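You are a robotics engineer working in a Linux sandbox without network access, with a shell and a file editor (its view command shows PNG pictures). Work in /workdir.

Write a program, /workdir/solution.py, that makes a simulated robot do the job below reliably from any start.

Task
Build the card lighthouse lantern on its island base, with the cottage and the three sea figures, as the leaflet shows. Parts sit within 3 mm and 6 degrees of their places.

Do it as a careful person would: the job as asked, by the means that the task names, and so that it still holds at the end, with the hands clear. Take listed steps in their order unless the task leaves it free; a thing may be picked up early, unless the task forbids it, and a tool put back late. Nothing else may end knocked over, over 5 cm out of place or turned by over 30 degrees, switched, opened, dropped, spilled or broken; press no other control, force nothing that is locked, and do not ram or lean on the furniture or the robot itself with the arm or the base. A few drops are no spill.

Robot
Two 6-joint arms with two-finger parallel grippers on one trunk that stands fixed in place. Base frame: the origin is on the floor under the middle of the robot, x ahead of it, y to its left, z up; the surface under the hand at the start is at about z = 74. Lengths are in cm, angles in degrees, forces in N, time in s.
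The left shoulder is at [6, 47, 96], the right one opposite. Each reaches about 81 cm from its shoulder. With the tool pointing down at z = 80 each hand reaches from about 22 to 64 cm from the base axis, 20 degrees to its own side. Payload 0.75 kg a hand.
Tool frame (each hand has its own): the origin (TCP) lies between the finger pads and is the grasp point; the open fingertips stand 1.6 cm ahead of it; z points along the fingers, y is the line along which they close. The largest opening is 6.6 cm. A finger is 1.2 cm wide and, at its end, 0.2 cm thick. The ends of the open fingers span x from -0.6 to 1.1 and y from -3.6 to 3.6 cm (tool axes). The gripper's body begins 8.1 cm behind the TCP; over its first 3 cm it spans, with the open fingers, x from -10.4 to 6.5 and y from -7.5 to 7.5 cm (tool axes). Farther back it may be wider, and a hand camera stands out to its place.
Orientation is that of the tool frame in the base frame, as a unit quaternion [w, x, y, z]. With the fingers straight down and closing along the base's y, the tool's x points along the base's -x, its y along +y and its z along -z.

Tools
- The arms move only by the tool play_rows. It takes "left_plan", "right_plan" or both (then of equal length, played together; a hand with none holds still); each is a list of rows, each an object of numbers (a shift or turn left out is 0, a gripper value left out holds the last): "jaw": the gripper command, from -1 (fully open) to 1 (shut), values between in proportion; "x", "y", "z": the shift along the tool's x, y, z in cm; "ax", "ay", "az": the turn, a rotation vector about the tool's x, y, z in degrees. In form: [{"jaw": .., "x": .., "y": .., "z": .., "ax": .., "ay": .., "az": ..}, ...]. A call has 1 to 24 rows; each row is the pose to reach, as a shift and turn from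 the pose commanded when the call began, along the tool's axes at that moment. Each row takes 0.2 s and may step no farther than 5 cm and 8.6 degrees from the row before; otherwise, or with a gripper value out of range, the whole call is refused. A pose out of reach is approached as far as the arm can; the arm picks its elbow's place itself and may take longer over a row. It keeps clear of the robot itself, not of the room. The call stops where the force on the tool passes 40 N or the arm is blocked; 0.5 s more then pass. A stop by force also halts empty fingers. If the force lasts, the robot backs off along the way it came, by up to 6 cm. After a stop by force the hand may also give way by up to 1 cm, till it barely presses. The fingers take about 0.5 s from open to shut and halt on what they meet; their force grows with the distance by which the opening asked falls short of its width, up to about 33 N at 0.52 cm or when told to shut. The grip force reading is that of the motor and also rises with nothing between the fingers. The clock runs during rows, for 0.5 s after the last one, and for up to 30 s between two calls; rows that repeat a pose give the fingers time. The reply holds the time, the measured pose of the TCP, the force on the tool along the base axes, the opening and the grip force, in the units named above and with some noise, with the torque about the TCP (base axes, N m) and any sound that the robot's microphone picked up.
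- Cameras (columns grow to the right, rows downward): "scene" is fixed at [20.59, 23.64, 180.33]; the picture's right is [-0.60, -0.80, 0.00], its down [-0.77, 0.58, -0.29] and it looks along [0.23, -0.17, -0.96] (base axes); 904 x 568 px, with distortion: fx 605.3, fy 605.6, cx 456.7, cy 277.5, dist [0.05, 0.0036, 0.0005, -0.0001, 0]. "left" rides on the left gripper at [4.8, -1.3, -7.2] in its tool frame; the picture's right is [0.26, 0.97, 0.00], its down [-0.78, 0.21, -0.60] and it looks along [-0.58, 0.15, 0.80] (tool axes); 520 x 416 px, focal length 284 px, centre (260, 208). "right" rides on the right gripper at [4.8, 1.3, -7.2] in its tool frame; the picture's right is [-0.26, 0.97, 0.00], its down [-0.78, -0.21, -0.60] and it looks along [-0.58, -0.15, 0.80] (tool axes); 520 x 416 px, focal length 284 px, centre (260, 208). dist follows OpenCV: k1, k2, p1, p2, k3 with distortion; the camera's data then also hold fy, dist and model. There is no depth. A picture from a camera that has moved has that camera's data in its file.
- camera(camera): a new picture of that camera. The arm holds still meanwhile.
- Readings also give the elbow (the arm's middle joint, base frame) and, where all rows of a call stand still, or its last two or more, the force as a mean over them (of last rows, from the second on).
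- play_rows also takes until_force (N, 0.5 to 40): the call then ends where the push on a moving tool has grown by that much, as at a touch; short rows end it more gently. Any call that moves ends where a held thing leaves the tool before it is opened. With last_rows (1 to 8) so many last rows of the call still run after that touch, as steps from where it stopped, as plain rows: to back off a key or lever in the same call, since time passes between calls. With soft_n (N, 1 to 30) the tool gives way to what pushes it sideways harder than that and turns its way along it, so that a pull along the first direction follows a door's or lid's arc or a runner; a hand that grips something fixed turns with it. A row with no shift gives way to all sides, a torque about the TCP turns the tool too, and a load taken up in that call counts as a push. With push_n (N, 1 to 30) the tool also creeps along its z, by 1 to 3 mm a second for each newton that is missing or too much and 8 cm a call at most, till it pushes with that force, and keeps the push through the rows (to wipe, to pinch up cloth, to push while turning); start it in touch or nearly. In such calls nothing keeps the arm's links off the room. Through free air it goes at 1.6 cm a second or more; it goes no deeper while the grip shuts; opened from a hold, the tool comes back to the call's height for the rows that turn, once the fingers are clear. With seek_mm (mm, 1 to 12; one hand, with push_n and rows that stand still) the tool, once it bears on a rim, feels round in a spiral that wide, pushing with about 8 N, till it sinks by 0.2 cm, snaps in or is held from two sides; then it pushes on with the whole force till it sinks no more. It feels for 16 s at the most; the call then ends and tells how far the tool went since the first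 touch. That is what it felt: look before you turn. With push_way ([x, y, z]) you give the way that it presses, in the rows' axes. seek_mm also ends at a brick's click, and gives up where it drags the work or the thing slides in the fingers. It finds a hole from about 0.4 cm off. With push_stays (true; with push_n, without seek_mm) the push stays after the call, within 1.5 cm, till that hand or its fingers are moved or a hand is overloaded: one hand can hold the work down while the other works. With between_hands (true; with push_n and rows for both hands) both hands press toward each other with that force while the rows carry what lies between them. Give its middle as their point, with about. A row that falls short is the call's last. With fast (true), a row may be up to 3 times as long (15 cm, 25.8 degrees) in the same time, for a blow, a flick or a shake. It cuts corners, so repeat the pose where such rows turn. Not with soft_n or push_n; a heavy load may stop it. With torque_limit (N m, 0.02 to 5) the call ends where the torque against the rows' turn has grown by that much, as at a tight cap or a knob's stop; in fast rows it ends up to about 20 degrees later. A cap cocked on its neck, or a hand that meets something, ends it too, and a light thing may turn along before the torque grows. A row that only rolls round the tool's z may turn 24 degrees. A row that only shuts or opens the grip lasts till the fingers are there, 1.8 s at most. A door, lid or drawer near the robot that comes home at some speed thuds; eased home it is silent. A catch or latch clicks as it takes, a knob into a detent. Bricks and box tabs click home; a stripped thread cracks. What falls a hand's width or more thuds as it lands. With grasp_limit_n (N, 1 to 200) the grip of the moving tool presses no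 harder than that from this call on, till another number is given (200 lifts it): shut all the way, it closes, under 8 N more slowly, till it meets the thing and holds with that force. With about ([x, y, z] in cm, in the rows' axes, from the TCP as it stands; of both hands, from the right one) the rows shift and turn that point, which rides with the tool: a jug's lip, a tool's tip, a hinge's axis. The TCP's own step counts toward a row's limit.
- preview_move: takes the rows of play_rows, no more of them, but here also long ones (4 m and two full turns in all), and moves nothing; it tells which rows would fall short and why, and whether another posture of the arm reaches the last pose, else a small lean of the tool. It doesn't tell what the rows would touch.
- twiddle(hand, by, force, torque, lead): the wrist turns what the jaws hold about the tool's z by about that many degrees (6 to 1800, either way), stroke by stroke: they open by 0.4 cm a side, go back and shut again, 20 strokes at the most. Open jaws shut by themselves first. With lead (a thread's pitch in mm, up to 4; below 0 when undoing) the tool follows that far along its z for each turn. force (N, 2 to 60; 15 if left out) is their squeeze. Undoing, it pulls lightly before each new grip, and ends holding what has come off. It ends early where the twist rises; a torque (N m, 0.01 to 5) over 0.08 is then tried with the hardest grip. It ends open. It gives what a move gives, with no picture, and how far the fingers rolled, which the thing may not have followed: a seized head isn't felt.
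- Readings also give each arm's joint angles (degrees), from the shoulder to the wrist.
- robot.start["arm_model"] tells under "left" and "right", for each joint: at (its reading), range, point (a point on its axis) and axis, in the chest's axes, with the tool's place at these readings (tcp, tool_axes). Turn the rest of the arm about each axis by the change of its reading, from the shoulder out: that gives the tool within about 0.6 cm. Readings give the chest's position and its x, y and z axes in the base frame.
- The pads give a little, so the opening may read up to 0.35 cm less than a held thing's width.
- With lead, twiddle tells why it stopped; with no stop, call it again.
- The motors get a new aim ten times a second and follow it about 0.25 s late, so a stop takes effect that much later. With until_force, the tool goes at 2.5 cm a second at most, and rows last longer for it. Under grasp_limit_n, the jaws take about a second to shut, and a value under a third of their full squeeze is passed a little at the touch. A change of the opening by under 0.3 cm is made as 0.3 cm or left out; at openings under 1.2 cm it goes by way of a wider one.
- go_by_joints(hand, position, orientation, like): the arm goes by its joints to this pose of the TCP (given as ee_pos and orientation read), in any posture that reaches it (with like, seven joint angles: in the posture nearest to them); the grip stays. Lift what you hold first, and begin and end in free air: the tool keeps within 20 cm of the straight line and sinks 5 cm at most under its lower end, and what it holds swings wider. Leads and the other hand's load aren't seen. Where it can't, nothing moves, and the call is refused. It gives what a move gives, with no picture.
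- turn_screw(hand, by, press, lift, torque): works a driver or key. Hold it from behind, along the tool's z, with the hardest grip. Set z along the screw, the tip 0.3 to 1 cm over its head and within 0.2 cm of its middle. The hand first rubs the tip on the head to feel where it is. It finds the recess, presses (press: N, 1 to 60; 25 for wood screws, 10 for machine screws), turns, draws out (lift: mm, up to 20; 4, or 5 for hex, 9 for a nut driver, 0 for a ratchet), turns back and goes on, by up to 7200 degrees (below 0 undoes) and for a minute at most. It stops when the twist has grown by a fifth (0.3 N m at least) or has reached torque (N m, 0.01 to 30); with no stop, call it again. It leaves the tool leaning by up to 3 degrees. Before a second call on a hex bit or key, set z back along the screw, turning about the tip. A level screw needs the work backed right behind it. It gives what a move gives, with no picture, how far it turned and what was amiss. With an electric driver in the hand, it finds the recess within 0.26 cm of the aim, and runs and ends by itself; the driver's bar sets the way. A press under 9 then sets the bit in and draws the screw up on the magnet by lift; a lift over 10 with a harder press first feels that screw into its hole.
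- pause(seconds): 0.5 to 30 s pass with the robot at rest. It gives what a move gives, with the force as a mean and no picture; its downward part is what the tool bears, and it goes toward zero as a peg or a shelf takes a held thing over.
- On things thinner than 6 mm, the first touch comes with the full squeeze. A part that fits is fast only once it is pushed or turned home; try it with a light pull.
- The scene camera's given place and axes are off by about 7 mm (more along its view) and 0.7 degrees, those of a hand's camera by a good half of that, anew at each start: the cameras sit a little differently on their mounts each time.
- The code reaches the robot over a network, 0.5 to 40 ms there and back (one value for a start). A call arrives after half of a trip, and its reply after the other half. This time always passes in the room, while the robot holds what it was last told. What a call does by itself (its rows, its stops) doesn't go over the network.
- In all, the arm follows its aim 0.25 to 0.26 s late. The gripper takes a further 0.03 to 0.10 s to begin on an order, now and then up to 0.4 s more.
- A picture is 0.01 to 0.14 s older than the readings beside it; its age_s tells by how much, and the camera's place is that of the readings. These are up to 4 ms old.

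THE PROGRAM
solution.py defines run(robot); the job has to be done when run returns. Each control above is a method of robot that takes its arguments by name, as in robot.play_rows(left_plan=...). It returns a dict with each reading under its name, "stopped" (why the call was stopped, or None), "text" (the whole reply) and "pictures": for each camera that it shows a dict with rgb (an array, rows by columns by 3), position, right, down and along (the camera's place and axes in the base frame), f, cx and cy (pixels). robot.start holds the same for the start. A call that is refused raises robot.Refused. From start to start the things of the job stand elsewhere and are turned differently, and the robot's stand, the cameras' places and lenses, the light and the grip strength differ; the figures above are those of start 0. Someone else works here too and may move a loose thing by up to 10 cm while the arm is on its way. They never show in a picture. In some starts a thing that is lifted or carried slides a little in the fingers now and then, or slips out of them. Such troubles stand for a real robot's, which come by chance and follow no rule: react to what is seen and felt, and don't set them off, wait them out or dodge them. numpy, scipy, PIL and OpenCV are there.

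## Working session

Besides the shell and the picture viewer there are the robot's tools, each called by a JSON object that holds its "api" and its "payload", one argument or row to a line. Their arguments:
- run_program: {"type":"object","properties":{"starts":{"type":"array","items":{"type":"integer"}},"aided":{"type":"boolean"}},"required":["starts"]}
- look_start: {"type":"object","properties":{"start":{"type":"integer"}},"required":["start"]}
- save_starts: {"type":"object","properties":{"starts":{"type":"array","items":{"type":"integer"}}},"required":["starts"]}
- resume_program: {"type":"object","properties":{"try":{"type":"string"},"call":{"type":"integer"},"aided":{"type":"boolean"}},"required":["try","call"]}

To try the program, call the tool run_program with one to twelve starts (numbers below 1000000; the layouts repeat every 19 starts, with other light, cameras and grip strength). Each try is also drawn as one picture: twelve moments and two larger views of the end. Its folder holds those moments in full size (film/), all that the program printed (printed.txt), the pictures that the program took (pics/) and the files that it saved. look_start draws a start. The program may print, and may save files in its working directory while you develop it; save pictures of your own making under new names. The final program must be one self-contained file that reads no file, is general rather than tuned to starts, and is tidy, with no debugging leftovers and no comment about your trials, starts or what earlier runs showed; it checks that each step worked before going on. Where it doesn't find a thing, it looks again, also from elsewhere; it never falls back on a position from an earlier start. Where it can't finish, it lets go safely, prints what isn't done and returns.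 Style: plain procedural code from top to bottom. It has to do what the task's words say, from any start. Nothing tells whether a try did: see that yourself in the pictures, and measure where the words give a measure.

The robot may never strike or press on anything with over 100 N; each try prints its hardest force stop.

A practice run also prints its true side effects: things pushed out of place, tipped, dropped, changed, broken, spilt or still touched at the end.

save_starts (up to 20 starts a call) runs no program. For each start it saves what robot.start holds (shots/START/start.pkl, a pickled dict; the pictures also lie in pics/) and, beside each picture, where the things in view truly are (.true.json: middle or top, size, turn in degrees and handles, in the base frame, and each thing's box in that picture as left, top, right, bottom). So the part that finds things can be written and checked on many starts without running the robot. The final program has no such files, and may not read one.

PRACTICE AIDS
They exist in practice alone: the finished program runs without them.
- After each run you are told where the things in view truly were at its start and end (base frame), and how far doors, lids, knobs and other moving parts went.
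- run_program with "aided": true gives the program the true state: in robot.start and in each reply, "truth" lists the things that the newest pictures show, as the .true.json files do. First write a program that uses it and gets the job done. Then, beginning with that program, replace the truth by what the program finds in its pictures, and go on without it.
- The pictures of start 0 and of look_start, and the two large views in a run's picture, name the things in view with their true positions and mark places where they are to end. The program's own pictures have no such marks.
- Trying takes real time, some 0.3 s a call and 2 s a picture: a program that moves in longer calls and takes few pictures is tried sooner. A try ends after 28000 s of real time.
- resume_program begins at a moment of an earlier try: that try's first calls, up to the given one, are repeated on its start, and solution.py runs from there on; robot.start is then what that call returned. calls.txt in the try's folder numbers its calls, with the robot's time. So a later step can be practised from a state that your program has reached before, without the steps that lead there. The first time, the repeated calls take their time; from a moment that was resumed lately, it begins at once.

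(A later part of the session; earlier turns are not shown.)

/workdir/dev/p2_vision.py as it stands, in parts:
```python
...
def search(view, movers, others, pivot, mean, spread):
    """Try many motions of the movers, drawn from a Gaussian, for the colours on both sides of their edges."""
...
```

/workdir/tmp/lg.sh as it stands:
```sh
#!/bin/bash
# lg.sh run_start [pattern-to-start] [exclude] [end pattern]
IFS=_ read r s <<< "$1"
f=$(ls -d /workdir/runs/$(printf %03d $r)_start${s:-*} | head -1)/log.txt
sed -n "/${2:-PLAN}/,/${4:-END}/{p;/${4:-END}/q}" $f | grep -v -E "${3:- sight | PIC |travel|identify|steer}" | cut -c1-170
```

{"api": "run_program", "payload": {
  "starts": [14,3,1,0],
  "aided": true
}}

```text
start 14: the program ran to its end; ended at 1101 s after 929 calls; force stops 0; side effects: none; picture: runs/020_start14/film.png
truly, at the start (base frame, cm): widest tower drum middle [60.1, 16.2, 76.5], turned 164.0 degrees; wide tower drum middle [54.5, 39.8, 75.6], turned 10.0 degrees; medium tower drum middle [41.5, 37.1, 75.6], turned 4.0 degrees; narrow tower drum middle [40.5, 6.6, 76.5], turned 151.0 degrees; narrowest tower drum middle [71.8, 30.3, 75.6], turned 115.0 degrees; tower gallery middle [31.6, 37.3, 75.0], turned -112.0 degrees; battery tea light middle [53.0, 15.9, 76.4], turned -40.0 degrees; lantern glazing middle [52.8, 24.7, 76.9], turned 101.0 degrees; lantern dome middle [43.2, 19.7, 76.8], turned -100.0 degrees; cottage gable middle [60.5, -21.0, 78.5], turned -90.0 degrees; cottage gable middle [60.5, -30.5, 78.5], turned -90.0 degrees; cottage wall middle [53.0, -20.4, 76.9], turned -90.0 degrees; cottage wall middle [53.0, -30.4, 76.9], turned -90.0 degrees; cottage roof middle [35.9, -10.5, 77.4], turned -120.0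 degrees; whale figure middle [45.0, -21.1, 77.2], turned -90.0 degrees; seahorse figure middle [45.0, -30.5, 78.1], turned -90.0 degrees
truly, at the end (base frame, cm): widest tower drum middle [54.8, 4.2, 78.1], turned 122.0 degrees; wide tower drum middle [54.8, 4.2, 80.7], turned -142.0 degrees; medium tower drum middle [54.9, 4.2, 83.3], turned 177.0 degrees; narrow tower drum middle [54.9, 4.2, 85.9], turned 75.0 degrees; narrowest tower drum middle [55.0, 4.3, 88.5], turned 97.0 degrees; tower gallery middle [55.0, 4.2, 90.5], turned 17.0 degrees; battery tea light middle [54.8, 4.2, 91.6], turned -54.0 degrees; lantern glazing middle [55.0, 4.3, 92.5], turned 13.0 degrees; lantern dome middle [54.9, 4.3, 95.8], turned 14.0 degrees; cottage gable middle [54.9, -9.9, 79.1], turned 180.0 degrees; cottage gable middle [54.9, -4.4, 79.1], turned 179.0 degrees; cottage wall middle [52.9, -7.1, 78.5], turned -91.0 degrees; cottage wall middle [56.9, -7.1, 78.5], turned 89.0 degrees; cottage roof middle [54.9, -7.2, 82.6], turned 90.0 degrees; whale figure middle [48.0, 5.5, 77.8], turned -90.0 degrees; seahorse figure middle [47.9, -1.9, 78.7], turned -90.0 degrees
glazing the glazing is not seen in the hand
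glazing the glazing is not seen in the hand
glazing the glazing does not go in
glazing the glazing does not go in
not seated []

start 3: the program ran to its end; ended at 1970 s after 1268 calls; force stops 0; side effects: none; picture: runs/020_start3/film.png
truly, at the start (base frame, cm): widest tower drum middle [59.5, 15.3, 76.5], turned -71.0 degrees; wide tower drum middle [38.8, 6.5, 76.5], turned -9.0 degrees; medium tower drum middle [57.8, 27.8, 76.5], turned 10.0 degrees; narrow tower drum middle [70.4, 35.3, 75.6], turned 1.0 degrees; narrowest tower drum middle [43.9, 18.9, 76.5], turned -151.0 degrees; tower gallery middle [35.1, 27.4, 75.9], turned 89.0 degrees; battery tea light middle [30.4, -12.3, 75.9], turned 15.0 degrees; lantern glazing middle [73.8, 25.6, 76.0], turned -162.0 degrees; lantern dome middle [44.7, 32.4, 76.3], turned 151.0 degrees; cottage gable middle [60.5, -21.0, 78.5], turned -90.0 degrees; cottage gable middle [60.5, -30.5, 78.5], turned -90.0 degrees; cottage wall middle [53.0, -20.4, 76.9], turned -90.0 degrees; cottage wall middle [53.0, -30.4, 76.9], turned -90.0 degrees; cottage roof middle [37.5, -4.0, 77.4], turned -90.0 degrees; whale figure middle [45.0, -21.1, 77.2], turned -90.0 degrees; seahorse figure middle [45.0, -30.5, 78.1], turned -90.0 degrees
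truly, at the end (base frame, cm): widest tower drum middle [54.9, 4.2, 78.1], turned -83.0 degrees; wide tower drum middle [54.9, 4.2, 80.7], turned 95.0 degrees; medium tower drum middle [55.0, 4.2, 83.3], turned 27.0 degrees; narrow tower drum middle [54.9, 4.2, 85.9], turned -41.0 degrees; narrowest tower drum middle [54.9, 4.2, 88.5], turned -30.0 degrees; tower gallery middle [54.9, 4.2, 90.5], turned -118.0 degrees; battery tea light middle [54.8, 4.3, 92.0], turned 117.0 degrees; lantern glazing middle [54.8, 4.3, 92.5], turned -178.0 degrees; lantern dome middle [54.7, 4.3, 95.8], turned 9.0 degrees; cottage gable middle [61.4, -11.5, 77.9], turned -77.0 degrees; cottage gable middle [59.0, -6.2, 78.4], turned -125.0 degrees; cottage wall middle [56.2, -9.0, 78.3], turned -125.0 degrees; cottage wall middle [62.7, -8.6, 75.5], turned -135.0 degrees; cottage roof middle [66.2, -13.2, 78.0], turned -90.0 degrees; whale figure middle [48.0, 5.5, 77.8], turned -90.0 degrees; seahorse figure middle [48.0, -2.0, 78.7], turned -90.0 degrees
roof the roof is not seen in the hand
roof the roof is not found
roof the roof is not found
roof the roof cannot be reached
roof the roof cannot be reached
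glazing the glazing does not go in
seahorse the seahorse does not go in
seahorse the seahorse does not go in
not seated ['roof']

start 1: the program ran to its end; ended at 1105 s after 977 calls; force stops 0; side effects: none; picture: runs/020_start1/film.png
truly, at the start (base frame, cm): widest tower drum middle [64.8, 26.9, 76.3], turned -93.0 degrees; wide tower drum middle [35.5, 36.1, 75.6], turned -45.0 degrees; medium tower drum middle [63.5, 40.3, 75.6], turned -3.0 degrees; narrow tower drum middle [45.5, 17.3, 76.5], turned 94.0 degrees; narrowest tower drum middle [52.0, 17.5, 76.5], turned -90.0 degrees; tower gallery middle [39.2, 25.2, 75.9], turned 18.0 degrees; battery tea light middle [59.8, 16.3, 76.4], turned -135.0 degrees; lantern glazing middle [51.9, 36.6, 76.0], turned 145.0 degrees; lantern dome middle [30.2, 8.9, 76.0], turned -12.0 degrees; cottage gable middle [60.5, -21.0, 78.5], turned -90.0 degrees; cottage gable middle [60.5, -30.5, 78.5], turned -90.0 degrees; cottage wall middle [53.0, -20.4, 76.9], turned -90.0 degrees; cottage wall middle [53.0, -30.4, 76.9], turned -90.0 degrees; cottage roof middle [35.1, -8.7, 77.4], turned 98.0 degrees; whale figure middle [45.0, -21.1, 77.2], turned -90.0 degrees; seahorse figure middle [45.0, -30.5, 78.1], turned -90.0 degrees
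truly, at the end (base frame, cm): widest tower drum middle [54.8, 4.2, 78.1], turned -97.0 degrees; wide tower drum middle [54.9, 4.2, 80.7], turned 49.0 degrees; medium tower drum middle [54.9, 4.3, 83.3], turned 3.0 degrees; narrow tower drum middle [55.0, 4.3, 85.9], turned -167.0 degrees; narrowest tower drum middle [55.0, 4.3, 88.5], turned -29.0 degrees; tower gallery middle [55.0, 4.3, 90.5], turned -121.0 degrees; battery tea light middle [54.8, 4.3, 92.4], turned -80.0 degrees; lantern glazing middle [55.0, 4.4, 92.5], turned -6.0 degrees; lantern dome middle [55.0, 4.3, 95.8], turned 127.0 degrees; cottage gable middle [55.0, -10.0, 79.1], turned -180.0 degrees; cottage gable middle [55.0, -4.4, 79.1], turned -180.0 degrees; cottage wall middle [53.0, -7.2, 78.5], turned -90.0 degrees; cottage wall middle [57.0, -7.2, 78.5], turned -90.0 degrees; cottage roof middle [55.0, -7.3, 82.6], turned -90.0 degrees; whale figure middle [48.0, 5.5, 77.8], turned -90.0 degrees; seahorse figure middle [48.0, -2.0, 78.7], turned -90.0 degrees
gable b the gable does not go in
glazing the glazing is not seen in the hand
glazing the glazing is not seen in the hand
not seated []

start 0: the program ran to its end; ended at 738 s after 650 calls; force stops 0; side effects: none; picture: runs/020_start0/film.png
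truly, at the start (base frame, cm): widest tower drum middle [59.7, 20.5, 76.5], turned 91.0 degrees; wide tower drum middle [41.6, 32.8, 76.5], turned -122.0 degrees; medium tower drum middle [66.2, 30.6, 76.1], turned 91.0 degrees; narrow tower drum middle [33.2, 15.8, 76.5], turned 128.0 degrees; narrowest tower drum middle [63.6, 42.6, 75.6], turned 69.0 degrees; tower gallery middle [30.5, 30.7, 75.5], turned 175.0 degrees; battery tea light middle [59.0, 35.7, 76.4], turned -156.0 degrees; lantern glazing middle [35.8, 42.7, 76.0], turned -170.0 degrees; lantern dome middle [46.8, 21.0, 76.8], turned -16.0 degrees; cottage gable middle [60.5, -16.0, 78.5], turned -90.0 degrees; cottage gable middle [60.5, -25.5, 78.5], turned -90.0 degrees; cottage wall middle [53.0, -15.4, 76.9], turned -90.0 degrees; cottage wall middle [53.0, -25.4, 76.9], turned -90.0 degrees; cottage roof middle [39.2, -4.4, 77.4], turned 32.0 degrees; whale figure middle [45.0, -16.2, 77.2], turned -90.0 degrees; seahorse figure middle [45.0, -25.5, 78.1], turned -90.0 degrees
truly, at the end (base frame, cm): widest tower drum middle [59.7, 20.5, 76.5], turned 91.0 degrees; wide tower drum middle [41.6, 32.8, 76.5], turned -122.0 degrees; medium tower drum middle [66.3, 30.6, 76.1], turned 91.0 degrees; narrow tower drum middle [33.2, 15.8, 76.5], turned 128.0 degrees; narrowest tower drum middle [63.6, 42.6, 75.6], turned 69.0 degrees; tower gallery middle [30.5, 30.7, 75.5], turned 175.0 degrees; battery tea light middle [59.0, 35.7, 76.4], turned -156.0 degrees; lantern glazing middle [35.8, 42.7, 76.0], turned -170.0 degrees; lantern dome middle [46.8, 21.0, 76.8], turned -16.0 degrees; cottage gable middle [54.9, 0.5, 79.1], turned 180.0 degrees; cottage wall middle [52.9, -2.2, 78.5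], turned -90.0 degrees; cottage roof middle [54.9, -2.4, 82.6], turned -90.0 degrees; whale figure middle [48.0, 10.5, 77.8], turned -91.0 degrees; seahorse figure middle [47.9, 3.0, 78.7], turned -90.0 degrees; boat figure middle [48.0, -4.7, 78.7], turned -90.0 degrees; lighthouse project board middle [48.0, 3.0, 74.9], turned -90.0 degrees
gable a things by the gable are not where they were
gable b the gable does not go in
drum1 the drum1 cannot be reached
drum1 the drum1 cannot be reached
drum1 the drum1 cannot be reached
drum1 the drum1 cannot be reached
drum1 the drum1 cannot be reached
not seated ['drum1', 'drum2', 'drum3', 'drum4', 'drum5', 'gallery', 'light', 'glazing', 'dome']
```

```bash
cd /workdir
grep -h CAMKEYS runs/020_start0/log.txt | cut -c1-400; bash tmp/lg.sh 20_14 "PLAN gable a" " sight | PIC |travel|identify|steer|outlook|watch|gripped" "PLAN drum1" | cut -c1-150
```

```text
9|40|65 CAMKEYS ['stopped', 'text', 'taken', 'truth', 'pictures'] taken
16|60|99 PLAN gable a 0.48 right 30.00 True [54.23 -4.88 75.47]
24|77|108   grasp miss [-0.04 -0.02 0.04 0.10 0.19 0.02] ([60.5, -30.5, 78.5], -90.0, 90)
34|97|131   seen gable a [0.25 0.48 -1.71] [-0.38 -0.33 0.47] ([55.0, -4.6, 82.2], 179.0, 90)
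40|102|136   seen gable a [-0.01 -0.04 0.02] [0.18 -0.12 0.05] ([54.9, -4.4, 80.5], 180.0, 90)
41|104|138   dipped gable a [-0.03 -0.00 -0.26]
42|104|139   dipped gable a [-0.04 -0.00 -0.26]
45|106|143   seen gable a [0.02 0.01 -1.11] [0.18 0.61 -0.03] ([55.0, -4.2, 81.6], -180.0, 90)
49|108|147   seen gable a [0.03 -0.03 -0.03] [-0.28 0.04 -0.33] ([54.8, -4.6, 80.1], -180.0, 90)
50|110|149   dipped gable a [0.07 0.13 -0.36]
51|111|150   dipped gable a [0.06 0.11 -0.36]
54|112|154   seen gable a [0.17 0.38 -0.62] [0.59 0.28 0.09] ([54.8, -4.5, 81.1], 180.0, 90)
58|115|158   seen gable a [-0.00 -0.08 0.06] [0.05 -0.05 0.22] ([54.8, -4.3, 80.4], 180.0, 90)
64|119|165   seen gable a [0.04 -0.03 0.02] [-0.00 -0.37 0.06] ([54.9, -4.4, 80.4], -180.0, 90)
65|121|166   dipped gable a [0.11 0.03 -0.08]
66|122|168   lowered 0 [-0.06 -0.02 0.02]
68|122|171   in gable a [-0.06 -0.00 0.00] [48.66 55.63 52.42 -27.72 52.43 -119.81] ([54.9, -4.4, 79.1], 180.0, 91)
73|128|177   left gable a [-0.00 0.05 0.01] [-0.27 -0.14 0.13] ([54.9, -4.4, 79.1], 180.0, 90)
73|128|177 PLAN gable b 0.34 right 25.00 True [54.16 -10.40 75.47]
82|145|187   grasp miss [0.03 0.07 0.00 -0.07 -0.25 -0.13] ([60.5, -21.0, 78.5], -90.0, 90)
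91|164|207   seen gable b [0.46 0.30 -1.83] [-1.09 0.11 0.37] ([54.8, -9.9, 82.3], 180.0, 89)
98|170|213   seen gable b [0.06 0.02 0.03] [0.00 -0.38 0.18] ([54.9, -9.9, 80.4], 180.0, 90)
107|177|221   seen gable b [-0.04 -0.00 -0.02] [-0.10 -0.07 0.10] ([55.0, -9.9, 80.4], 180.0, 90)
108|178|222   dipped gable b [-0.14 0.03 -0.44]
109|179|223   dipped gable b [-0.16 0.02 -0.43]
111|180|226   seen gable b [0.01 0.13 -0.58] [0.21 -0.73 -0.12] ([55.0, -9.9, 81.0], -180.0, 90)
114|183|229   seen gable b [0.06 -0.03 0.01] [0.05 -0.25 -0.06] ([54.8, -9.9, 80.4], -180.0, 90)
123|189|236   seen gable b [-0.00 -0.01 0.01] [0.05 -0.11 0.01] ([54.8, -10.0, 80.4], 180.0, 90)
124|191|237   dipped gable b [0.02 0.04 -0.43]
125|191|239   dipped gable b [0.00 0.03 -0.43]
127|193|242   seen gable b [0.16 0.24 -0.70] [-0.03 0.06 0.07] ([54.8, -9.9, 81.2], 180.0, 90)
130|195|244   seen gable b [-0.00 0.01 0.01] [0.14 -0.22 -0.22] ([54.9, -9.8, 80.5], -180.0, 90)
131|196|246   dipped gable b [-0.00 -0.08 -0.41]
132|197|247   dipped gable b [-0.01 -0.08 -0.40]
134|199|250   seen gable b [0.19 0.02 -0.55] [0.27 0.23 -0.13] ([54.9, -9.8, 81.0], -180.0, 90)
137|201|253   seen gable b [0.01 -0.04 -0.03] [-0.14 0.10 -0.12] ([54.9, -9.9, 80.5], -180.0, 90)
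138|202|254   dipped gable b [-0.05 0.10 -0.39]
139|203|256   dipped gable b [-0.07 0.09 -0.39]
141|204|259   seen gable b [0.17 0.30 -0.90] [-0.24 0.32 0.38] ([55.0, -10.0, 81.4], 180.0, 90)
144|206|262   seen gable b [0.04 -0.02 0.01] [-0.07 -0.19 -0.03] ([55.0, -9.8, 80.4], -180.0, 90)
145|208|263   dipped gable b [0.04 0.04 0.01]
146|209|265   lowered 0 [-0.04 0.00 -0.11]
147|209|266   in gable b [-0.04 0.02 -0.11] [43.97 47.61 66.71 -24.38 47.21 -123.19] ([54.9, -10.0, 79.1], 179.0, 90)
151|214|270   left gable b [0.02 0.03 -0.02] [-0.67 -0.02 -0.29] ([54.9, -10.0, 79.1], 180.0, 90)
151|214|270 PLAN wall a 1.23 right 35.00 True [56.12 -7.66 76.47]
160|229|279   grasp miss [0.02 0.07 -0.12 -0.14 0.02 -0.25] ([53.0, -30.4, 76.9], -90.0, 90)
170|248|307   seen wall a [0.49 0.24 -1.13] [1.00 -1.42 -0.41] ([56.5, -7.3, 84.9], 91.0, 91)
184|259|322   seen wall a [0.02 0.03 0.02] [0.14 -0.22 -0.00] ([56.8, -7.2, 83.8], 90.0, 90)
185|261|324   dipped wall a [0.10 0.03 -0.06]
186|263|326   lowered 2.87 [0.01 -0.13 -0.12]
188|263|329   straddling [-0.01 -0.09 -0.12] ([56.8, -7.1, 81.5], 90.0, 90)
189|266|335   lowered 1.42 [-0.02 0.05 0.09]
190|267|338   lowered 0.70 [-0.06 -0.03 -0.11]
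192|267|341   in wall a [-0.11 -0.00 -0.11] [30.30 59.03 46.71 35.02 56.60 -74.49] ([56.8, -7.1, 79.4], 90.0, 90)
197|274|350   left wall a [-0.13 -0.01 0.04] [0.34 -0.42 0.11] ([56.9, -7.1, 78.5], 90.0, 90)
197|274|350 PLAN wall b 0.51 right 25.00 True [52.28 -7.61 76.47]
205|283|358   grasp miss [0.07 0.01 0.01 -0.04 0.18 -0.11] ([53.0, -20.4, 76.9], -90.0, 90)
215|301|383   seen wall b [0.27 0.27 -1.54] [-1.84 -0.23 0.03] ([52.9, -7.3, 85.0], -90.0, 90)
221|305|389   seen wall b [0.01 -0.12 0.23] [-1.12 -0.29 -0.17] ([52.9, -7.1, 83.5], -90.0, 90)
225|308|393   seen wall b [-0.03 -0.03 -0.06] [-0.26 -0.15 0.24] ([53.0, -7.1, 83.9], -90.0, 90)
226|310|394   dipped wall b [-0.08 0.01 -0.10]
227|312|397   lowered 2.87 [0.19 0.04 0.25]
229|312|400   straddling [0.21 0.03 0.25] ([52.7, -7.2, 81.1], -90.0, 90)
230|314|406   lowered 1.42 [-0.02 0.05 0.13]
231|316|410   lowered 0 [0.05 -0.04 -0.01]
233|316|413   in wall b [0.07 -0.03 -0.01] [36.37 55.91 49.87 19.22 59.67 -61.48] ([52.8, -7.0, 78.6], -90.0, 90)
238|322|421   left wall b [-0.08 0.04 0.00] [0.14 0.45 0.02] ([52.8, -7.1, 78.5], -90.0, 90)
238|322|421 PLAN roof 0.38 right 30.00 True [54.20 -7.64 80.12]
247|336|431   grasp miss [0.00 -0.01 -0.01 -0.17 0.24 0.20] ([35.9, -10.5, 77.4], -120.0, 0)
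257|357|459   seen roof [0.57 0.69 -3.90] [0.19 -0.96 0.90] ([54.8, -7.4, 87.2], 89.0, 1)
265|363|469   seen roof [0.04 0.05 -0.02] [-0.24 -0.20 -0.09] ([54.9, -7.2, 83.3], 90.0, 1)
266|365|472   dipped roof [0.01 0.14 -0.11]
267|366|476   lowered 0 [-0.02 -0.03 0.01]
269|366|479   in roof [-0.03 -0.01 0.01] [46.91 47.60 61.08 -27.06 51.18 -121.67] ([54.9, -7.1, 82.6], 90.0, 1)
274|372|486   left roof [-0.03 0.07 -0.02] [0.86 0.79 -0.27] ([54.9, -7.1, 82.6], 90.0, 0)
274|372|486 PLAN drum1 0.32 left 25.00 True [54.17 3.78 76.47]
```

View /workdir/runs/020_start1/film.png

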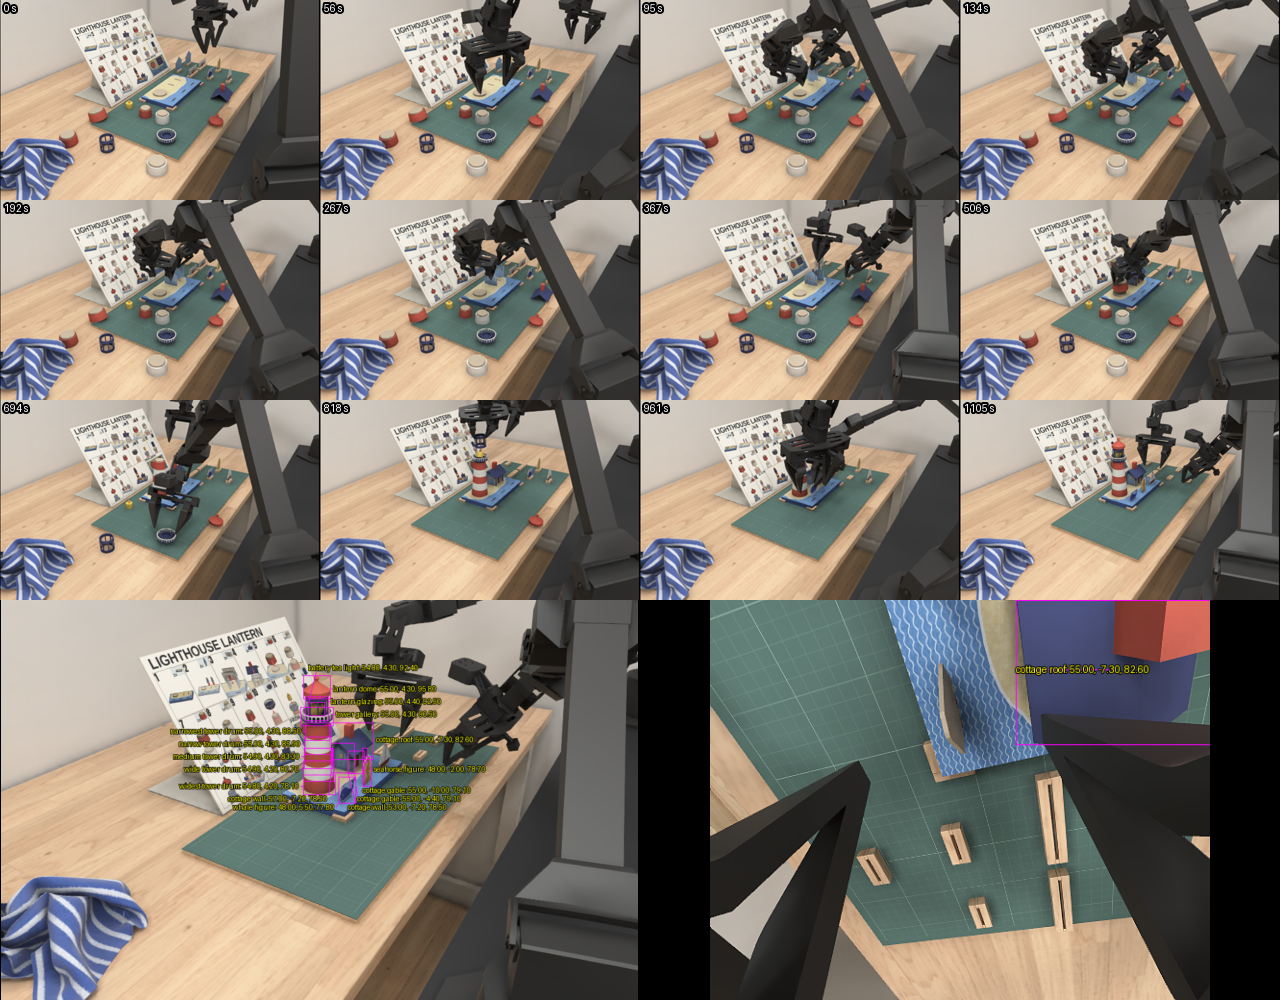

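```bash
cd /workdir; cat > tmp/d1.py <<'E'
import re,sys,glob,numpy as np
for d in sorted(glob.glob(f'/workdir/runs/{int(sys.argv[1]):03d}_*')):
    last=None; out={}; first=True
    for l in open(d+'/log.txt'):
        m=re.search(r' (seen|dipped) ([a-z0-9 ]+?) \[([^\]]*)\]',l)
        if not m: continue
        v=np.array(m[3].split(),float)
        if m[1]=='seen': first=True; last=v; continue
        o=out.setdefault(m[2],[])
        s=f'({v[0]*100:.0f},{v[1]*100:.0f},{v[2]*100:.0f})'+('OK' if v[2]>-.12 else '')
        if first: o.append(s)
        elif v[2]>-.12: o[-1]+='>'+s
        first=False
    print(d[-8:])
    for k,o in out.items():
        if re.search(sys.argv[2],k): print('  ',k,' '.join(o))
E
python tmp/d1.py 20 .
```

```text
0_start0
   gable a (-1,3,-2)OK
   gable b (8,9,-23) (9,12,-35) (6,-4,-29) (-12,10,-35) (-6,-3,-36) (6,2,-25) (13,10,-32) (8,2,-13)>(2,-3,-8)OK
   wall a (4,23,22)OK
   wall b (30,12,43)OK
   roof (-11,-8,-77) (-6,-5,-92) (-2,34,3)OK
   whale (11,8,-13)>(9,3,-3)OK (2,2,-10)OK
   seahorse (10,-2,-24) (9,14,-28) (10,3,-34) (8,15,-12)>(9,10,-6)OK
   boat (6,7,-24) (6,9,-22) (10,-1,-14)>(10,-5,-9)OK
0_start1
   gable a (-7,2,-28) (4,6,-38) (7,-9,-33) (-6,4,-34) (3,-1,6)OK
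   gable b (-6,4,-26) (7,13,-28) (6,-10,-31) (-16,20,-30) (-12,3,-23) (-0,4,-26) (9,5,-36) (2,-14,-32) (-4,13,-34) (3,0,4)OK
   wall a (16,15,34)OK
   wall b (10,-6,-9)OK
   roof (-0,5,-18)>(-1,12,10)OK
   drum1 (13,-8,-8)OK
   drum2 (10,-4,13)OK
   drum3 (11,-13,-6)OK
   drum4 (12,-1,-16)>(18,-8,22)OK
   drum5 (8,-1,-18) (19,-11,17)OK
   gallery (5,3,-21)>(11,-3,21)OK
   light (8,0,2)OK
   glazing (11,9,-34) (4,-1,-43) (-1,-3,-13)>(-6,1,18)OK
   dome (4,2,6)OK
   whale (-0,8,-11)OK
   seahorse (2,3,-29) (9,3,-32) (10,6,6)OK
   boat (4,0,-32) (3,2,-19) (3,-5,-37) (-0,3,-15) (4,3,-20)>(10,-8,11)OK
_start14
   gable a (-3,-0,-26) (7,13,-36) (11,3,-8)OK
   gable b (-14,3,-44) (2,4,-43) (-0,-8,-41) (-5,10,-39) (4,4,1)OK
   wall a (10,3,-6)OK
   wall b (-8,1,-10)OK
   roof (1,14,-11)OK
   drum1 (11,-9,6)OK
   drum2 (15,-8,8)OK
   drum3 (14,-10,16)OK
   drum4 (16,-14,19)OK
   drum5 (7,-5,13)OK
   gallery (12,-5,-23) (6,2,-23)>(5,-0,9)OK
   light (11,-5,17)OK
   glazing (-0,17,-42) (13,-5,-38) (-2,-6,-37) (0,18,-43) (-1,6,-40) (7,-1,-40) (12,6,-40) (-4,3,-41) (16,-3,-28) (-2,10,-41) (14,7,-3)OK
   dome (16,5,12)OK
   whale (-27,-5,-43) (-15,-0,-43) (6,-2,-9)OK
   seahorse (5,2,-29) (14,11,-27) (-1,1,-31)>(-0,4,12)OK
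   boat (8,10,-8)OK
0_start3
   gable a (1,7,-14) (9,11,-28) (2,-19,-38) (-8,4,-34) (2,1,-7)OK
   gable b (5,-0,-29) (11,14,-33) (15,-3,-14)>(12,-2,-11)OK
   wall a (13,22,32)OK
   wall b (15,12,16)OK (13,-2,11)OK
   roof (-12,-14,-50) (-3,-2,-34)
   drum1 (4,6,-25) (12,-4,-28) (-3,-1,-20)>(2,-6,7)OK
   drum2 (10,-5,-17)>(11,-6,-2)OK
   drum3 (7,-4,8)OK
   drum4 (19,-6,21)OK
   drum5 (7,5,-24) (16,-14,6)OK
   gallery (12,3,21)OK
   light (-2,-6,1)OK
   glazing (11,-1,-40) (10,2,-43) (-11,-6,-39) (6,1,-39) (-1,16,-38) (9,-4,13)OK
   dome (12,6,22)OK
   whale (-11,-1,-36) (5,8,-17) (5,4,4)OK
   seahorse (-1,12,-20) (4,16,-24) (15,1,-22) (-11,11,-33) (-13,-2,-25) (0,8,-24) (-1,7,-25) (3,2,-25) (-6,18,-29) (-7,7,-21) (1,6,-16) (7,13,-30) (3,-3,-33) (-3,11,-7)OK (9,6,-27) (7,8,-33) (5,-13,-30) (5,10,5)OK
   boat (-1,9,-9)OK
```

```bash
cd /workdir; for s in 14 1 3; do echo == $s; bash tmp/lg.sh 20_$s "PLAN light" " sight | PIC |travel|identify|steer|outlook|watch|gripped" "PLAN dome" | cut -c1-150 | awk 'NR<=22'; done
```

```text
== 14
478|620|790 PLAN light 1.07 left 35.00 True [54.11 3.86 90.35]
486|631|797   grasp miss [-0.01 -0.03 -0.05 0.13 0.20 0.02] ([53.0, 15.9, 76.4], -40.0, 0)
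495|645|817   seen light [-0.03 -0.17 -1.89] [-2.30 -0.41 -0.22] ([54.6, 4.3, 94.8], -3.0, 1)
501|650|822   seen light [-0.02 -0.03 0.01] [-0.13 0.05 0.23] ([54.5, 4.2, 93.0], -3.0, 1)
502|651|824   dipped light [0.11 -0.05 0.17]
504|651|827   in light [0.08 -0.05 -0.11] [-37.01 38.61 64.16 -20.92 44.34 -141.92] ([54.5, 4.3, 92.0], -3.0, 1)
509|658|838   left light [-0.05 0.06 0.06] [-0.03 0.25 -0.49] ([54.5, 4.2, 92.0], -3.0, 0)
509|658|839 PLAN glazing 0.43 left 35.00 True [54.10 3.85 90.35]
517|668|845   grasp miss [-0.08 -0.10 -0.08 0.72 -0.02 0.03] ([52.9, 24.6, 76.9], 100.0, 0)
526|683|861   seen glazing [-0.14 0.02 -3.53] [-0.17 -0.55 0.45] ([54.7, 4.2, 97.0], -14.0, 1)
532|686|873   seen glazing [0.25 0.03 0.16] [0.35 -2.64 1.43] ([54.4, 4.2, 93.2], -13.0, 3)
540|692|907 TROUBLE glazing the glazing is not seen in the hand
549|710|921   seen glazing [-0.05 0.01 -3.74] [0.88 1.05 -7.89] ([54.6, 4.2, 97.2], -12.0, 1)
561|716|976 TROUBLE glazing the glazing is not seen in the hand
570|736|1006   seen glazing [-0.14 0.03 -3.91] [0.38 -0.26 -1.54] ([54.7, 4.2, 97.3], -5.0, 0)
574|739|1013   seen glazing [-0.00 0.07 0.02] [-0.00 -0.00 0.42] ([54.5, 4.2, 93.3], -6.0, 0)
575|742|1020   dipped glazing [-0.00 0.17 -0.42]
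576|743|1023   dipped glazing [-0.04 0.21 -0.36]
579|744|1030   seen glazing [0.01 0.22 -0.28] [-1.13 -0.47 0.19] ([54.5, 4.1, 93.7], -6.0, 1)
583|748|1042   seen glazing [0.07 0.04 -0.07] [-0.20 -0.00 -0.01] ([54.4, 4.3, 93.4], -6.0, 0)
584|751|1055   dipped glazing [0.13 -0.05 -0.38]
585|752|1058   dipped glazing [0.05 -0.03 -0.37]
== 1
639|724|1033 PLAN light 1.03 left 35.00 True [54.15 3.95 90.37]
649|736|1041   grasp miss [-0.14 0.03 0.01 -0.16 -0.08 0.15] ([59.8, 16.3, 76.4], -135.0, 0)
658|749|1055   seen light [0.15 -0.05 -1.94] [-1.05 -2.71 -0.23] ([54.4, 4.3, 94.9], -114.0, 1)
664|754|1061   seen light [-0.03 -0.05 0.02] [-0.13 0.10 -0.17] ([54.5, 4.3, 92.9], -115.0, 2)
665|756|1063   dipped light [0.08 0.00 0.02]
666|757|1065   lowered 0 [0.08 0.04 -0.02]
668|757|1069   in light [0.08 0.01 -0.07] [-40.54 36.89 66.72 -5.52 38.40 10.28] ([54.4, 4.2, 92.0], -115.0, 2)
673|765|1097   left light [-0.03 -0.02 0.07] [-0.24 -0.33 0.71] ([54.5, 4.2, 92.0], -115.0, 0)
673|765|1097 PLAN glazing 0.38 left 35.00 True [54.11 3.98 90.36]
682|778|1105   grasp miss [0.02 -0.18 -0.12 0.04 0.21 -0.37] ([51.9, 36.6, 76.0], 145.0, 0)
694|794|1127   seen glazing [-0.07 0.13 -3.34] [-0.32 -0.29 3.52] ([54.5, 4.1, 96.9], -9.0, 1)
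706|805|1171 TROUBLE glazing the glazing is not seen in the hand
715|825|1199   seen glazing [0.12 0.10 -3.81] [2.53 -2.72 -3.92] ([54.5, 4.1, 97.2], -4.0, 4)
733|836|1255 TROUBLE glazing the glazing is not seen in the hand
743|861|1293   seen glazing [-0.13 0.04 -3.41] [-2.52 0.29 -4.16] ([54.7, 4.1, 96.8], -3.0, 3)
749|866|1308   seen glazing [-0.03 0.07 0.13] [0.10 0.33 0.02] ([54.5, 4.2, 93.3], -7.0, 0)
750|869|1319   dipped glazing [0.11 0.09 -0.34]
751|869|1323   dipped glazing [0.02 0.18 -0.34]
754|871|1332   seen glazing [0.06 0.13 -0.52] [-1.06 0.07 0.35] ([54.4, 4.1, 93.9], -7.0, 1)
758|875|1341   seen glazing [-0.03 -0.05 0.03] [0.11 0.10 -0.10] ([54.5, 4.3, 93.4], -7.0, 1)
759|878|1354   dipped glazing [0.04 -0.01 -0.43]
760|879|1357   dipped glazing [0.01 -0.03 -0.39]
== 3
721|1416|2084 PLAN light 1.49 left 35.00 True [54.67 4.53 90.39]
732|1437|2094   grasp miss [-0.04 0.11 -0.03 0.23 0.10 0.12] ([30.4, -12.3, 75.8], 14.0, 23)
742|1454|2117   seen light [0.03 -0.07 -2.13] [1.39 -0.72 0.29] ([54.6, 4.2, 95.1], 109.0, 2)
748|1459|2122   seen light [-0.03 -0.01 -0.02] [0.07 -0.40 -0.05] ([54.6, 4.1, 93.0], 110.0, 1)
749|1461|2124   dipped light [-0.02 -0.06 0.01]
750|1462|2126   lowered 0 [-0.02 0.00 0.02]
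752|1462|2130   in light [-0.01 0.01 -0.01] [-43.09 39.85 61.00 8.60 45.37 -16.20] ([54.6, 4.1, 92.0], 110.0, 0)
757|1470|2160   left light [-0.01 0.02 0.06] [-0.08 0.03 0.02] ([54.6, 4.1, 92.0], 110.0, 0)
757|1470|2160 PLAN glazing 1.16 left 45.00 True [54.65 4.53 90.38]
767|1484|2168   grasp miss [0.07 -0.01 -0.02 0.14 0.32 0.06] ([73.8, 25.6, 76.0], -162.0, 0)
777|1505|2188   seen glazing [-0.26 -0.23 -4.08] [-0.54 0.61 -0.42] ([54.8, 4.3, 97.5], 134.0, 1)
785|1512|2198   seen glazing [0.06 -0.03 -0.05] [0.05 -0.16 0.43] ([54.5, 4.1, 93.5], 132.0, 1)
786|1515|2200   dipped glazing [0.11 -0.01 -0.40]
787|1516|2203   dipped glazing [0.07 0.01 -0.39]
790|1517|2210   seen glazing [0.12 -0.04 -0.61] [-0.23 -1.65 0.85] ([54.5, 4.1, 94.1], 132.0, 2)
794|1520|2214   seen glazing [0.04 0.01 0.19] [-0.08 -0.19 0.41] ([54.5, 4.2, 93.2], 133.0, 1)
795|1523|2220   dipped glazing [0.10 0.02 -0.43]
796|1524|2223   dipped glazing [0.08 -0.02 -0.38]
799|1525|2230   seen glazing [0.18 -0.10 -0.60] [0.03 -0.20 -0.78] ([54.6, 4.2, 94.0], 133.0, 0)
803|1529|2236   seen glazing [-0.01 -0.01 0.03] [-0.06 0.02 -0.13] ([54.7, 4.1, 93.4], 133.0, 0)
804|1531|2239   dipped glazing [-0.11 -0.06 -0.39]
805|1532|2242   dipped glazing [-0.18 0.01 -0.40]
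```

```bash
cd /workdir; bash tmp/lg.sh 20_3 "PLAN wall b" " sight | PIC |identify|steer|outlook|gripped" "PLAN drum1" | cut -c1-150 | head -60
```

```text
198|269|371 PLAN wall b 0.77 right 25.00 True [53.13 -6.89 76.47]
199|271|373 travel right [21.33 36.72 77.14 26.26 58.97 -81.56] 1
206|278|378   grasp miss [0.03 0.04 0.08 -0.07 -0.09 -0.06] ([53.0, -20.4, 76.9], -90.0, 90)
208|282|386 travel right [35.25 51.42 44.96 20.24 69.40 -60.14] 1
210|285|391   watch 2.01 [-13.52 5.59 9.57] 3
215|288|396   seen wall b [0.38 0.29 -1.55] [0.52 -0.08 -0.01] ([52.9, -7.2, 85.4], -90.0, 90)
221|293|402   seen wall b [0.02 0.05 0.00] [0.25 0.11 0.13] ([53.0, -7.2, 83.8], -90.0, 90)
222|295|404   dipped wall b [0.15 0.12 0.16]
223|296|405   lowered 2.87 [0.18 0.07 0.41]
225|296|408   straddling [0.18 0.06 0.38] ([52.9, -7.2, 81.0], -90.0, 89)
226|299|413   lowered 1.42 [0.07 -0.29 -0.50]
227|300|416   lowered 1.42 [0.11 -0.28 -0.34]
228|302|419   lowered 2.87 [0.28 -0.01 0.65]
230|302|422   straddling [0.26 -0.00 0.61] ([52.8, -7.1, 80.8], -89.0, 89)
231|304|428   lowered 1.42 [0.05 -0.26 -0.31]
232|306|431   lowered 1.42 [0.09 -0.25 -0.23]
233|307|434   lowered 2.87 [-0.05 -0.12 0.35]
235|307|437   straddling [-0.01 -0.10 0.36] ([53.1, -7.1, 81.0], -89.0, 89)
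236|310|443   lowered 1.42 [0.10 -0.23 -0.45]
237|311|445   lowered 1.42 [0.02 -0.25 -0.44]
238|312|449   lowered 2.87 [0.34 0.02 0.51]
240|312|451   straddling [0.35 0.02 0.51] ([52.7, -7.2, 80.9], -88.0, 89)
241|315|457   lowered 1.42 [0.10 -0.23 -0.31]
242|316|460   lowered 1.42 [0.18 -0.24 -0.17]
243|317|464   lowered 2.87 [0.02 -0.21 0.37]
245|317|466   straddling [0.01 -0.22 0.32] ([53.1, -7.0, 81.1], -87.0, 89)
246|320|472   lowered 1.42 [-0.13 -0.42 -1.17]
247|321|476   lowered 1.42 [-0.11 -0.46 -1.03]
248|323|479   lowered 2.87 [0.30 0.01 0.38]
250|323|482   straddling [0.32 0.02 0.42] ([52.7, -7.4, 80.9], -86.0, 90)
251|325|488   lowered 1.42 [0.27 -0.01 -0.15]
252|327|492   lowered 0 [0.13 -0.32 -1.12]
253|328|497   lowered 0 [0.16 -0.37 -0.99]
255|328|499   in wall b [0.19 -0.15 -1.13] [33.51 54.62 53.19 29.32 59.36 -74.46] ([52.8, -7.1, 79.5], -84.0, 90)
260|337|515   left wall b [-0.22 -0.14 -0.21] [-1.38 0.21 1.11] ([52.2, -7.1, 78.5], -85.0, 87)
260|337|516 PLAN wall b 1.22 right 25.00 True [53.13 -6.89 76.47]
261|340|517 travel right [34.62 50.90 47.51 19.69 68.99 -62.27] 1
268|346|522   grasp miss [0.07 0.01 -0.04 0.08 0.08 0.04] ([52.2, -7.1, 78.5], -85.0, 87)
270|351|533 travel right [35.22 51.95 44.35 20.40 69.46 -60.22] 1
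272|353|537   watch 2.01 [-13.52 5.59 9.57] 1
277|356|541   seen wall b [0.25 0.21 -1.57] [-0.07 -0.05 0.06] ([53.1, -7.2, 85.4], -90.0, 90)
281|359|546   seen wall b [0.00 -0.01 -0.12] [0.02 0.13 0.07] ([53.1, -7.1, 84.0], -90.0, 90)
282|361|551   dipped wall b [0.13 -0.02 0.11]
283|362|554   lowered 2.87 [-0.05 -0.19 -0.08]
285|362|557   straddling [-0.05 -0.13 -0.05] ([53.1, -7.0, 81.5], -90.0, 90)
286|365|563   lowered 1.42 [0.11 -0.06 0.30]
287|366|567   lowered 0 [-0.02 -0.08 -0.13]
289|366|570   in wall b [-0.01 -0.12 -0.13] [35.25 56.98 48.88 22.21 60.78 -64.41] ([53.1, -7.1, 78.6], -90.0, 90)
294|374|585   left wall b [0.09 0.08 0.09] [-1.16 0.61 2.21] ([53.2, -7.0, 78.6], -88.0, 89)
294|374|585 PLAN roof 0.49 right 30.00 True [55.05 -6.88 80.12]
295|376|586 travel right [66.53 31.13 88.25 -36.44 51.91 -93.54] None
296|380|588 travel right [66.53 31.13 88.25 -36.44 51.91 -93.54] 3
303|388|594   grasp miss [0.06 -0.05 0.06 -0.24 0.08 0.18] ([37.5, -4.0, 77.4], -90.0, 0)
305|396|605 travel right [46.96 45.09 54.96 -25.97 60.28 -125.13] 1
307|399|608   watch 2.07 [-1.92 14.51 9.57] 1
312|403|615   seen roof [0.83 0.79 -3.76] [2.38 -0.85 -0.14] ([54.7, -7.4, 87.0], -90.0, 2)
326|414|645   seen roof [-0.01 -0.10 -0.13] [0.14 0.40 0.07] ([55.0, -7.1, 83.5], -91.0, 2)
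330|417|654   seen roof [-0.02 -0.04 -0.21] [0.16 0.18 0.18] ([55.0, -7.2, 83.5], -90.0, 1)
331|419|659   dipped roof [-0.12 -0.14 -0.50]
332|420|661   dipped roof [-0.15 -0.15 -0.45]
```

```bash
cd /workdir; export OMP_NUM_THREADS=1; bash tmp/lg.sh 20_14 "PLAN glazing" "travel|identify|outlook|watch|gripped|island" "TROUBLE" | cut -c1-150 | awk 'NR>12' | grep -v -E "sight .* (drum|gable|wall|whale|roof|sea|boat|dome)" | cut -c1-120 | head -48; grep -E "PIC|dipped glazing|left glazing|PLAN dome|left dome" runs/020_start14/log.txt | awk '/dipped glazing/{c++} c>=19' | head -30 | cut -c1-120 | grep -v "^$" | tr '\n' ';'
```

```text
526|683|859   sight right light 0.65 61 [-0.03 0.01 0.04 0.01 -0.07 0.01] sd [0.04 0.05 0.04 0.21 0.22 2.54]
526|683|859   sight left gallery 0.81 103 [0.02 -0.04 -0.03 0.01 -0.00 -0.05] sd [0.04 0.03 0.05 0.17 0.20 0.67]
526|683|860   sight right gallery 0.76 246 [-0.01 -0.01 -0.00 -0.03 0.07 -0.01] sd [0.02 0.04 0.03 0.16 0.16 0.65]
526|683|861   sight left glazing 0.61 205 [0.12 -0.11 0.06 0.10 -0.00 -0.29] sd [0.15 0.16 0.17 2.99 2.87 2.14]
526|683|861   sight right glazing 0.65 146 [0.03 0.02 -0.00 -0.24 -0.30 -0.08] sd [0.05 0.05 0.06 0.38 0.38 1.68]
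526|683|861   seen glazing [-0.14 0.02 -3.53] [-0.17 -0.55 0.45] ([54.7, 4.2, 97.0], -14.0, 1)
528|686|865    steer [0.05 -0.01 0.11] [0.02 0.04 0.26 0.05 -0.27 0.01]
529|686|865 PIC 157 left [0.81 0.81 0.84]
530|686|866 PIC 158 right [1.03 1.05 1.13]
530|686|866   sight left light 0.08 7 [-0.01 0.01 -0.02 -0.02 -0.04 0.01] sd [0.04 0.04 0.05 0.20 0.22 2.52]
530|686|866   sight right light 0.03 3 [-0.01 -0.00 -0.00 0.01 -0.00 -0.02] sd [0.02 0.04 0.03 0.20 0.20 2.52]
530|686|866   sight left gallery 0.62 178 [-0.00 -0.00 -0.02 0.05 0.10 0.11] sd [0.04 0.04 0.05 0.16 0.18 0.64]
530|686|867   sight right gallery 0.64 173 [-0.01 0.01 -0.02 0.04 -0.00 0.05] sd [0.02 0.03 0.02 0.14 0.14 0.59]
530|686|867   sight left glazing 0.55 169 [-0.01 -0.03 0.04 -0.26 1.55 -0.18] sd [0.02 0.02 0.02 0.28 0.29 1.65]
530|686|867   sight right glazing 0.38 82 [-0.07 0.01 -0.02 0.06 0.14 0.00] sd [0.03 0.04 0.04 0.29 0.31 1.66]
530|686|868   sight left glazing 0.60 173 [-0.03 -0.03 0.05 -0.42 2.10 1.04] sd [0.37 0.37 0.30 6.01 6.01 6.22]
530|686|868   sight right glazing 0.45 97 [-0.09 0.07 -0.04 0.48 1.52 -0.82] sd [0.37 0.37 0.30 6.01 6.01 6.22]
531|686|870 PIC 159 left [0.90 0.89 0.94]
532|686|871 PIC 160 right [1.10 1.11 1.20]
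532|686|871   sight left light 0.16 14 [0.00 -0.01 0.00 -0.00 0.01 0.16] sd [0.03 0.03 0.04 0.20 0.21 2.52]
532|686|871   sight right light 0.02 2 [0.00 -0.00 -0.01 0.01 0.01 0.01] sd [0.02 0.03 0.03 0.20 0.20 2.52]
532|686|871   sight left gallery 0.63 185 [0.06 -0.02 0.15 0.17 0.17 -0.05] sd [0.03 0.03 0.04 0.14 0.15 0.58]
532|686|872   sight right gallery 0.57 155 [-0.02 0.01 -0.02 0.04 -0.03 0.05] sd [0.02 0.03 0.02 0.13 0.13 0.55]
532|686|872   sight left glazing 0.61 175 [-0.02 -0.05 0.04 -0.69 2.18 -1.55] sd [0.53 0.55 0.57 9.52 9.16 6.40]
532|686|873   sight right glazing 0.48 104 [-0.06 -0.00 -0.07 0.32 -0.19 0.19] sd [0.05 0.05 0.05 0.47 0.38 2.50]
532|686|873   seen glazing [0.25 0.03 0.16] [0.35 -2.64 1.43] ([54.4, 4.2, 93.2], -13.0, 3)
534|692|891    steer [-0.03 -0.03 0.08] [0.05 0.09 0.00 -0.19 0.04 0.14]
535|692|891 PIC 161 left [0.87 0.86 0.90]
536|692|892 PIC 162 right [1.07 1.09 1.17]
536|692|892   sight left light 0.17 16 [-0.07 -0.12 0.04 0.02 -0.03 0.17] sd [0.04 0.04 0.04 0.20 0.22 2.52]
536|692|892   sight right light 0.08 7 [0.00 0.00 0.01 -0.00 -0.00 0.04] sd [0.02 0.03 0.03 0.20 0.20 2.52]
536|692|892   sight left gallery 0.63 183 [-0.01 0.03 -0.11 -0.09 0.01 0.09] sd [0.04 0.04 0.04 0.15 0.17 0.56]
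536|692|893   sight right gallery 0.66 172 [0.01 0.02 0.01 -0.01 -0.02 0.00] sd [0.02 0.03 0.03 0.13 0.13 0.53]
536|692|893   sight left glazing 0.56 181 [0.02 -0.02 0.01 -0.89 -1.21 -1.74] sd [0.04 0.03 0.03 0.40 0.36 2.50]
536|692|893   sight right glazing 0.35 74 [-0.00 -0.02 -0.10 0.22 -0.19 0.19] sd [0.05 0.05 0.05 0.42 0.38 2.51]
536|692|894   sight left glazing 0.58 180 [0.03 -0.02 0.01 -1.02 -1.44 -2.50] sd [0.37 0.37 0.30 6.01 6.01 6.50]
536|692|894   sight right glazing 0.38 84 [-0.07 0.06 -0.12 0.41 -2.35 0.36] sd [0.37 0.37 0.30 6.01 6.01 6.50]
537|692|897 PIC 163 left [0.82 0.81 0.85]
538|692|897 PIC 164 right [1.13 1.15 1.24]
538|692|897   sight left light 0.16 15 [0.01 -0.05 0.06 0.07 0.05 0.10] sd [0.03 0.03 0.04 0.21 0.23 2.52]
538|692|898   sight right light 0.11 10 [-0.00 0.00 0.01 0.00 -0.01 -0.04] sd [0.02 0.03 0.03 0.20 0.20 2.52]
538|692|898   sight left gallery 0.11 38 [0.01 -0.08 0.03 0.04 -0.00 -0.02] sd [0.03 0.03 0.03 0.15 0.16 0.53]
538|692|898   sight right gallery 0.64 168 [0.00 0.02 0.01 -0.01 -0.00 -0.00] sd [0.02 0.03 0.02 0.13 0.13 0.52]
538|692|899   sight left glazing 0.52 155 [0.03 -0.02 0.01 -0.98 -1.45 -3.81] sd [0.54 0.54 0.57 9.38 9.30 6.68]
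538|692|899   sight right glazing 0.38 82 [-0.10 0.07 -0.29 -0.24 -2.77 0.28] sd [0.54 0.54 0.57 9.38 9.30 6.68]
538|692|900   sight left glazing 0.53 159 [0.04 -0.03 0.01 -0.98 -1.47 -3.67] sd [0.65 0.65 0.64 11.13 11.07 8.98]
538|692|900   sight right glazing 0.40 84 [-0.11 0.04 -0.28 -0.20 -2.97 0.25] sd [0.65 0.66 0.64 11.13 11.07 8.98]
539|692|903 PIC 165 left [0.83 0.82 0.86]
726|894|1519   dipped glazing [-0.02 0.10 -0.41];727|894|1526   dipped glazing [-0.01 0.14 -0.13];735|908|1557 PIC 235 left [0.79 0.78 0.81];736|908|1557 PIC 236 right [1.10 1.12 1.20];736|908|1558   sight left glazing 0.71 228 [0.02 -0.01 -0.01 -0.14 -0.22 -2.63] sd [0.15 0.12 0.17 2.73 3.10 2.64];739|911|1564 PIC 237 left [0.87 0.87 0.91];740|911|1565 PIC 238 right [1.10 1.12 1.20];740|911|1566   sight left glazing 0.62 180 [-0.01 0.01 0.00 0.01 0.06 -0.31] sd [0.02 0.02 0.02 0.29 0.29 1.67];741|913|1577   dipped glazing [0.14 0.07 -0.03];743|914|1584 PIC 239 left [0.89 0.89 0.93];744|914|1585 PIC 240 right [1.12 1.14 1.23];744|914|1586   sight left glazing 0.68 162 [-0.01 0.01 0.03 0.22 0.15 -0.17] sd [0.02 0.01 0.02 0.22 0.22 1.43];748|921|1609 PIC 241 left [0.87 0.86 0.91];749|921|1609 PIC 242 right [1.13 1.14 1.23];749|921|1611   sight left glazing 0.82 227 [0.03 -0.04 0.09 -0.01 0.00 -1.88] sd [0.18 0.18 0.15 3.00 3.00 3.00];749|921|1611   left glazing [0.04 0.05 0.08] [0.03 0.05 -1.58] ([54.6, 4.0, 92.5], 10.0, 0);749|921|1611 PLAN dome 0.41 left 35.00 True [54.16 3.82 93.77];752|929|1615 PIC 243 left [0.88 0.87 0.91];752|929|1615   sight left dome 0.94 164 [-0.15 0.02 -0.22 -1.43 1.14 -3.41] sd [0.53 0.51 0.46 8.55 8.51 9.32];752|929|1615   sight left dome 0.94 153 [-0.00 -0.00 -0.00 0.00 -0.01 -0.09] sd [0.05 0.03 0.05 0.41 0.44 2.30];757|932|1618 PIC 244 left [0.79 0.79 0.83];757|932|1618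   sight left dome 0.94 159 [-0.02 0.00 -0.02 0.01 -0.13 -0.22] sd [0.04 0.04 0.05 0.31 0.33 1.65];757|932|1618   sight left dome 0.94 157 [-0.01 -0.00 -0.01 0.03 -0.05 -0.08] sd [0.03 0.02 0.03 0.24 0.26 1.27];767|948|1639 PIC 245 left [0.78 0.77 0.81];768|948|1640 PIC 246 right [1.22 1.24 1.33];768|948|1640   sight left glazing 0.52 96 [-0.09 -0.18 0.13 0.25 -0.00 0.37] sd [0.06 0.07 0.07 0.20 0.23 1.71];768|948|1641   sight left dome 0.65 102 [0.16 -0.14 0.06 -0.40 0.07 0.14] sd [0.12 0.14 0.17 3.02 2.84 2.14];773|953|1645 PIC 247 left [0.85 0.84 0.87];774|953|1646 PIC 248 right [1.14 1.16 1.25];774|953|1646   sight left glazing 0.49 81 [-0.11 -0.10 0.08 0.17 0.17 0.01] sd [0.05 0.06 0.05 0.19 0.22 1.67];
```

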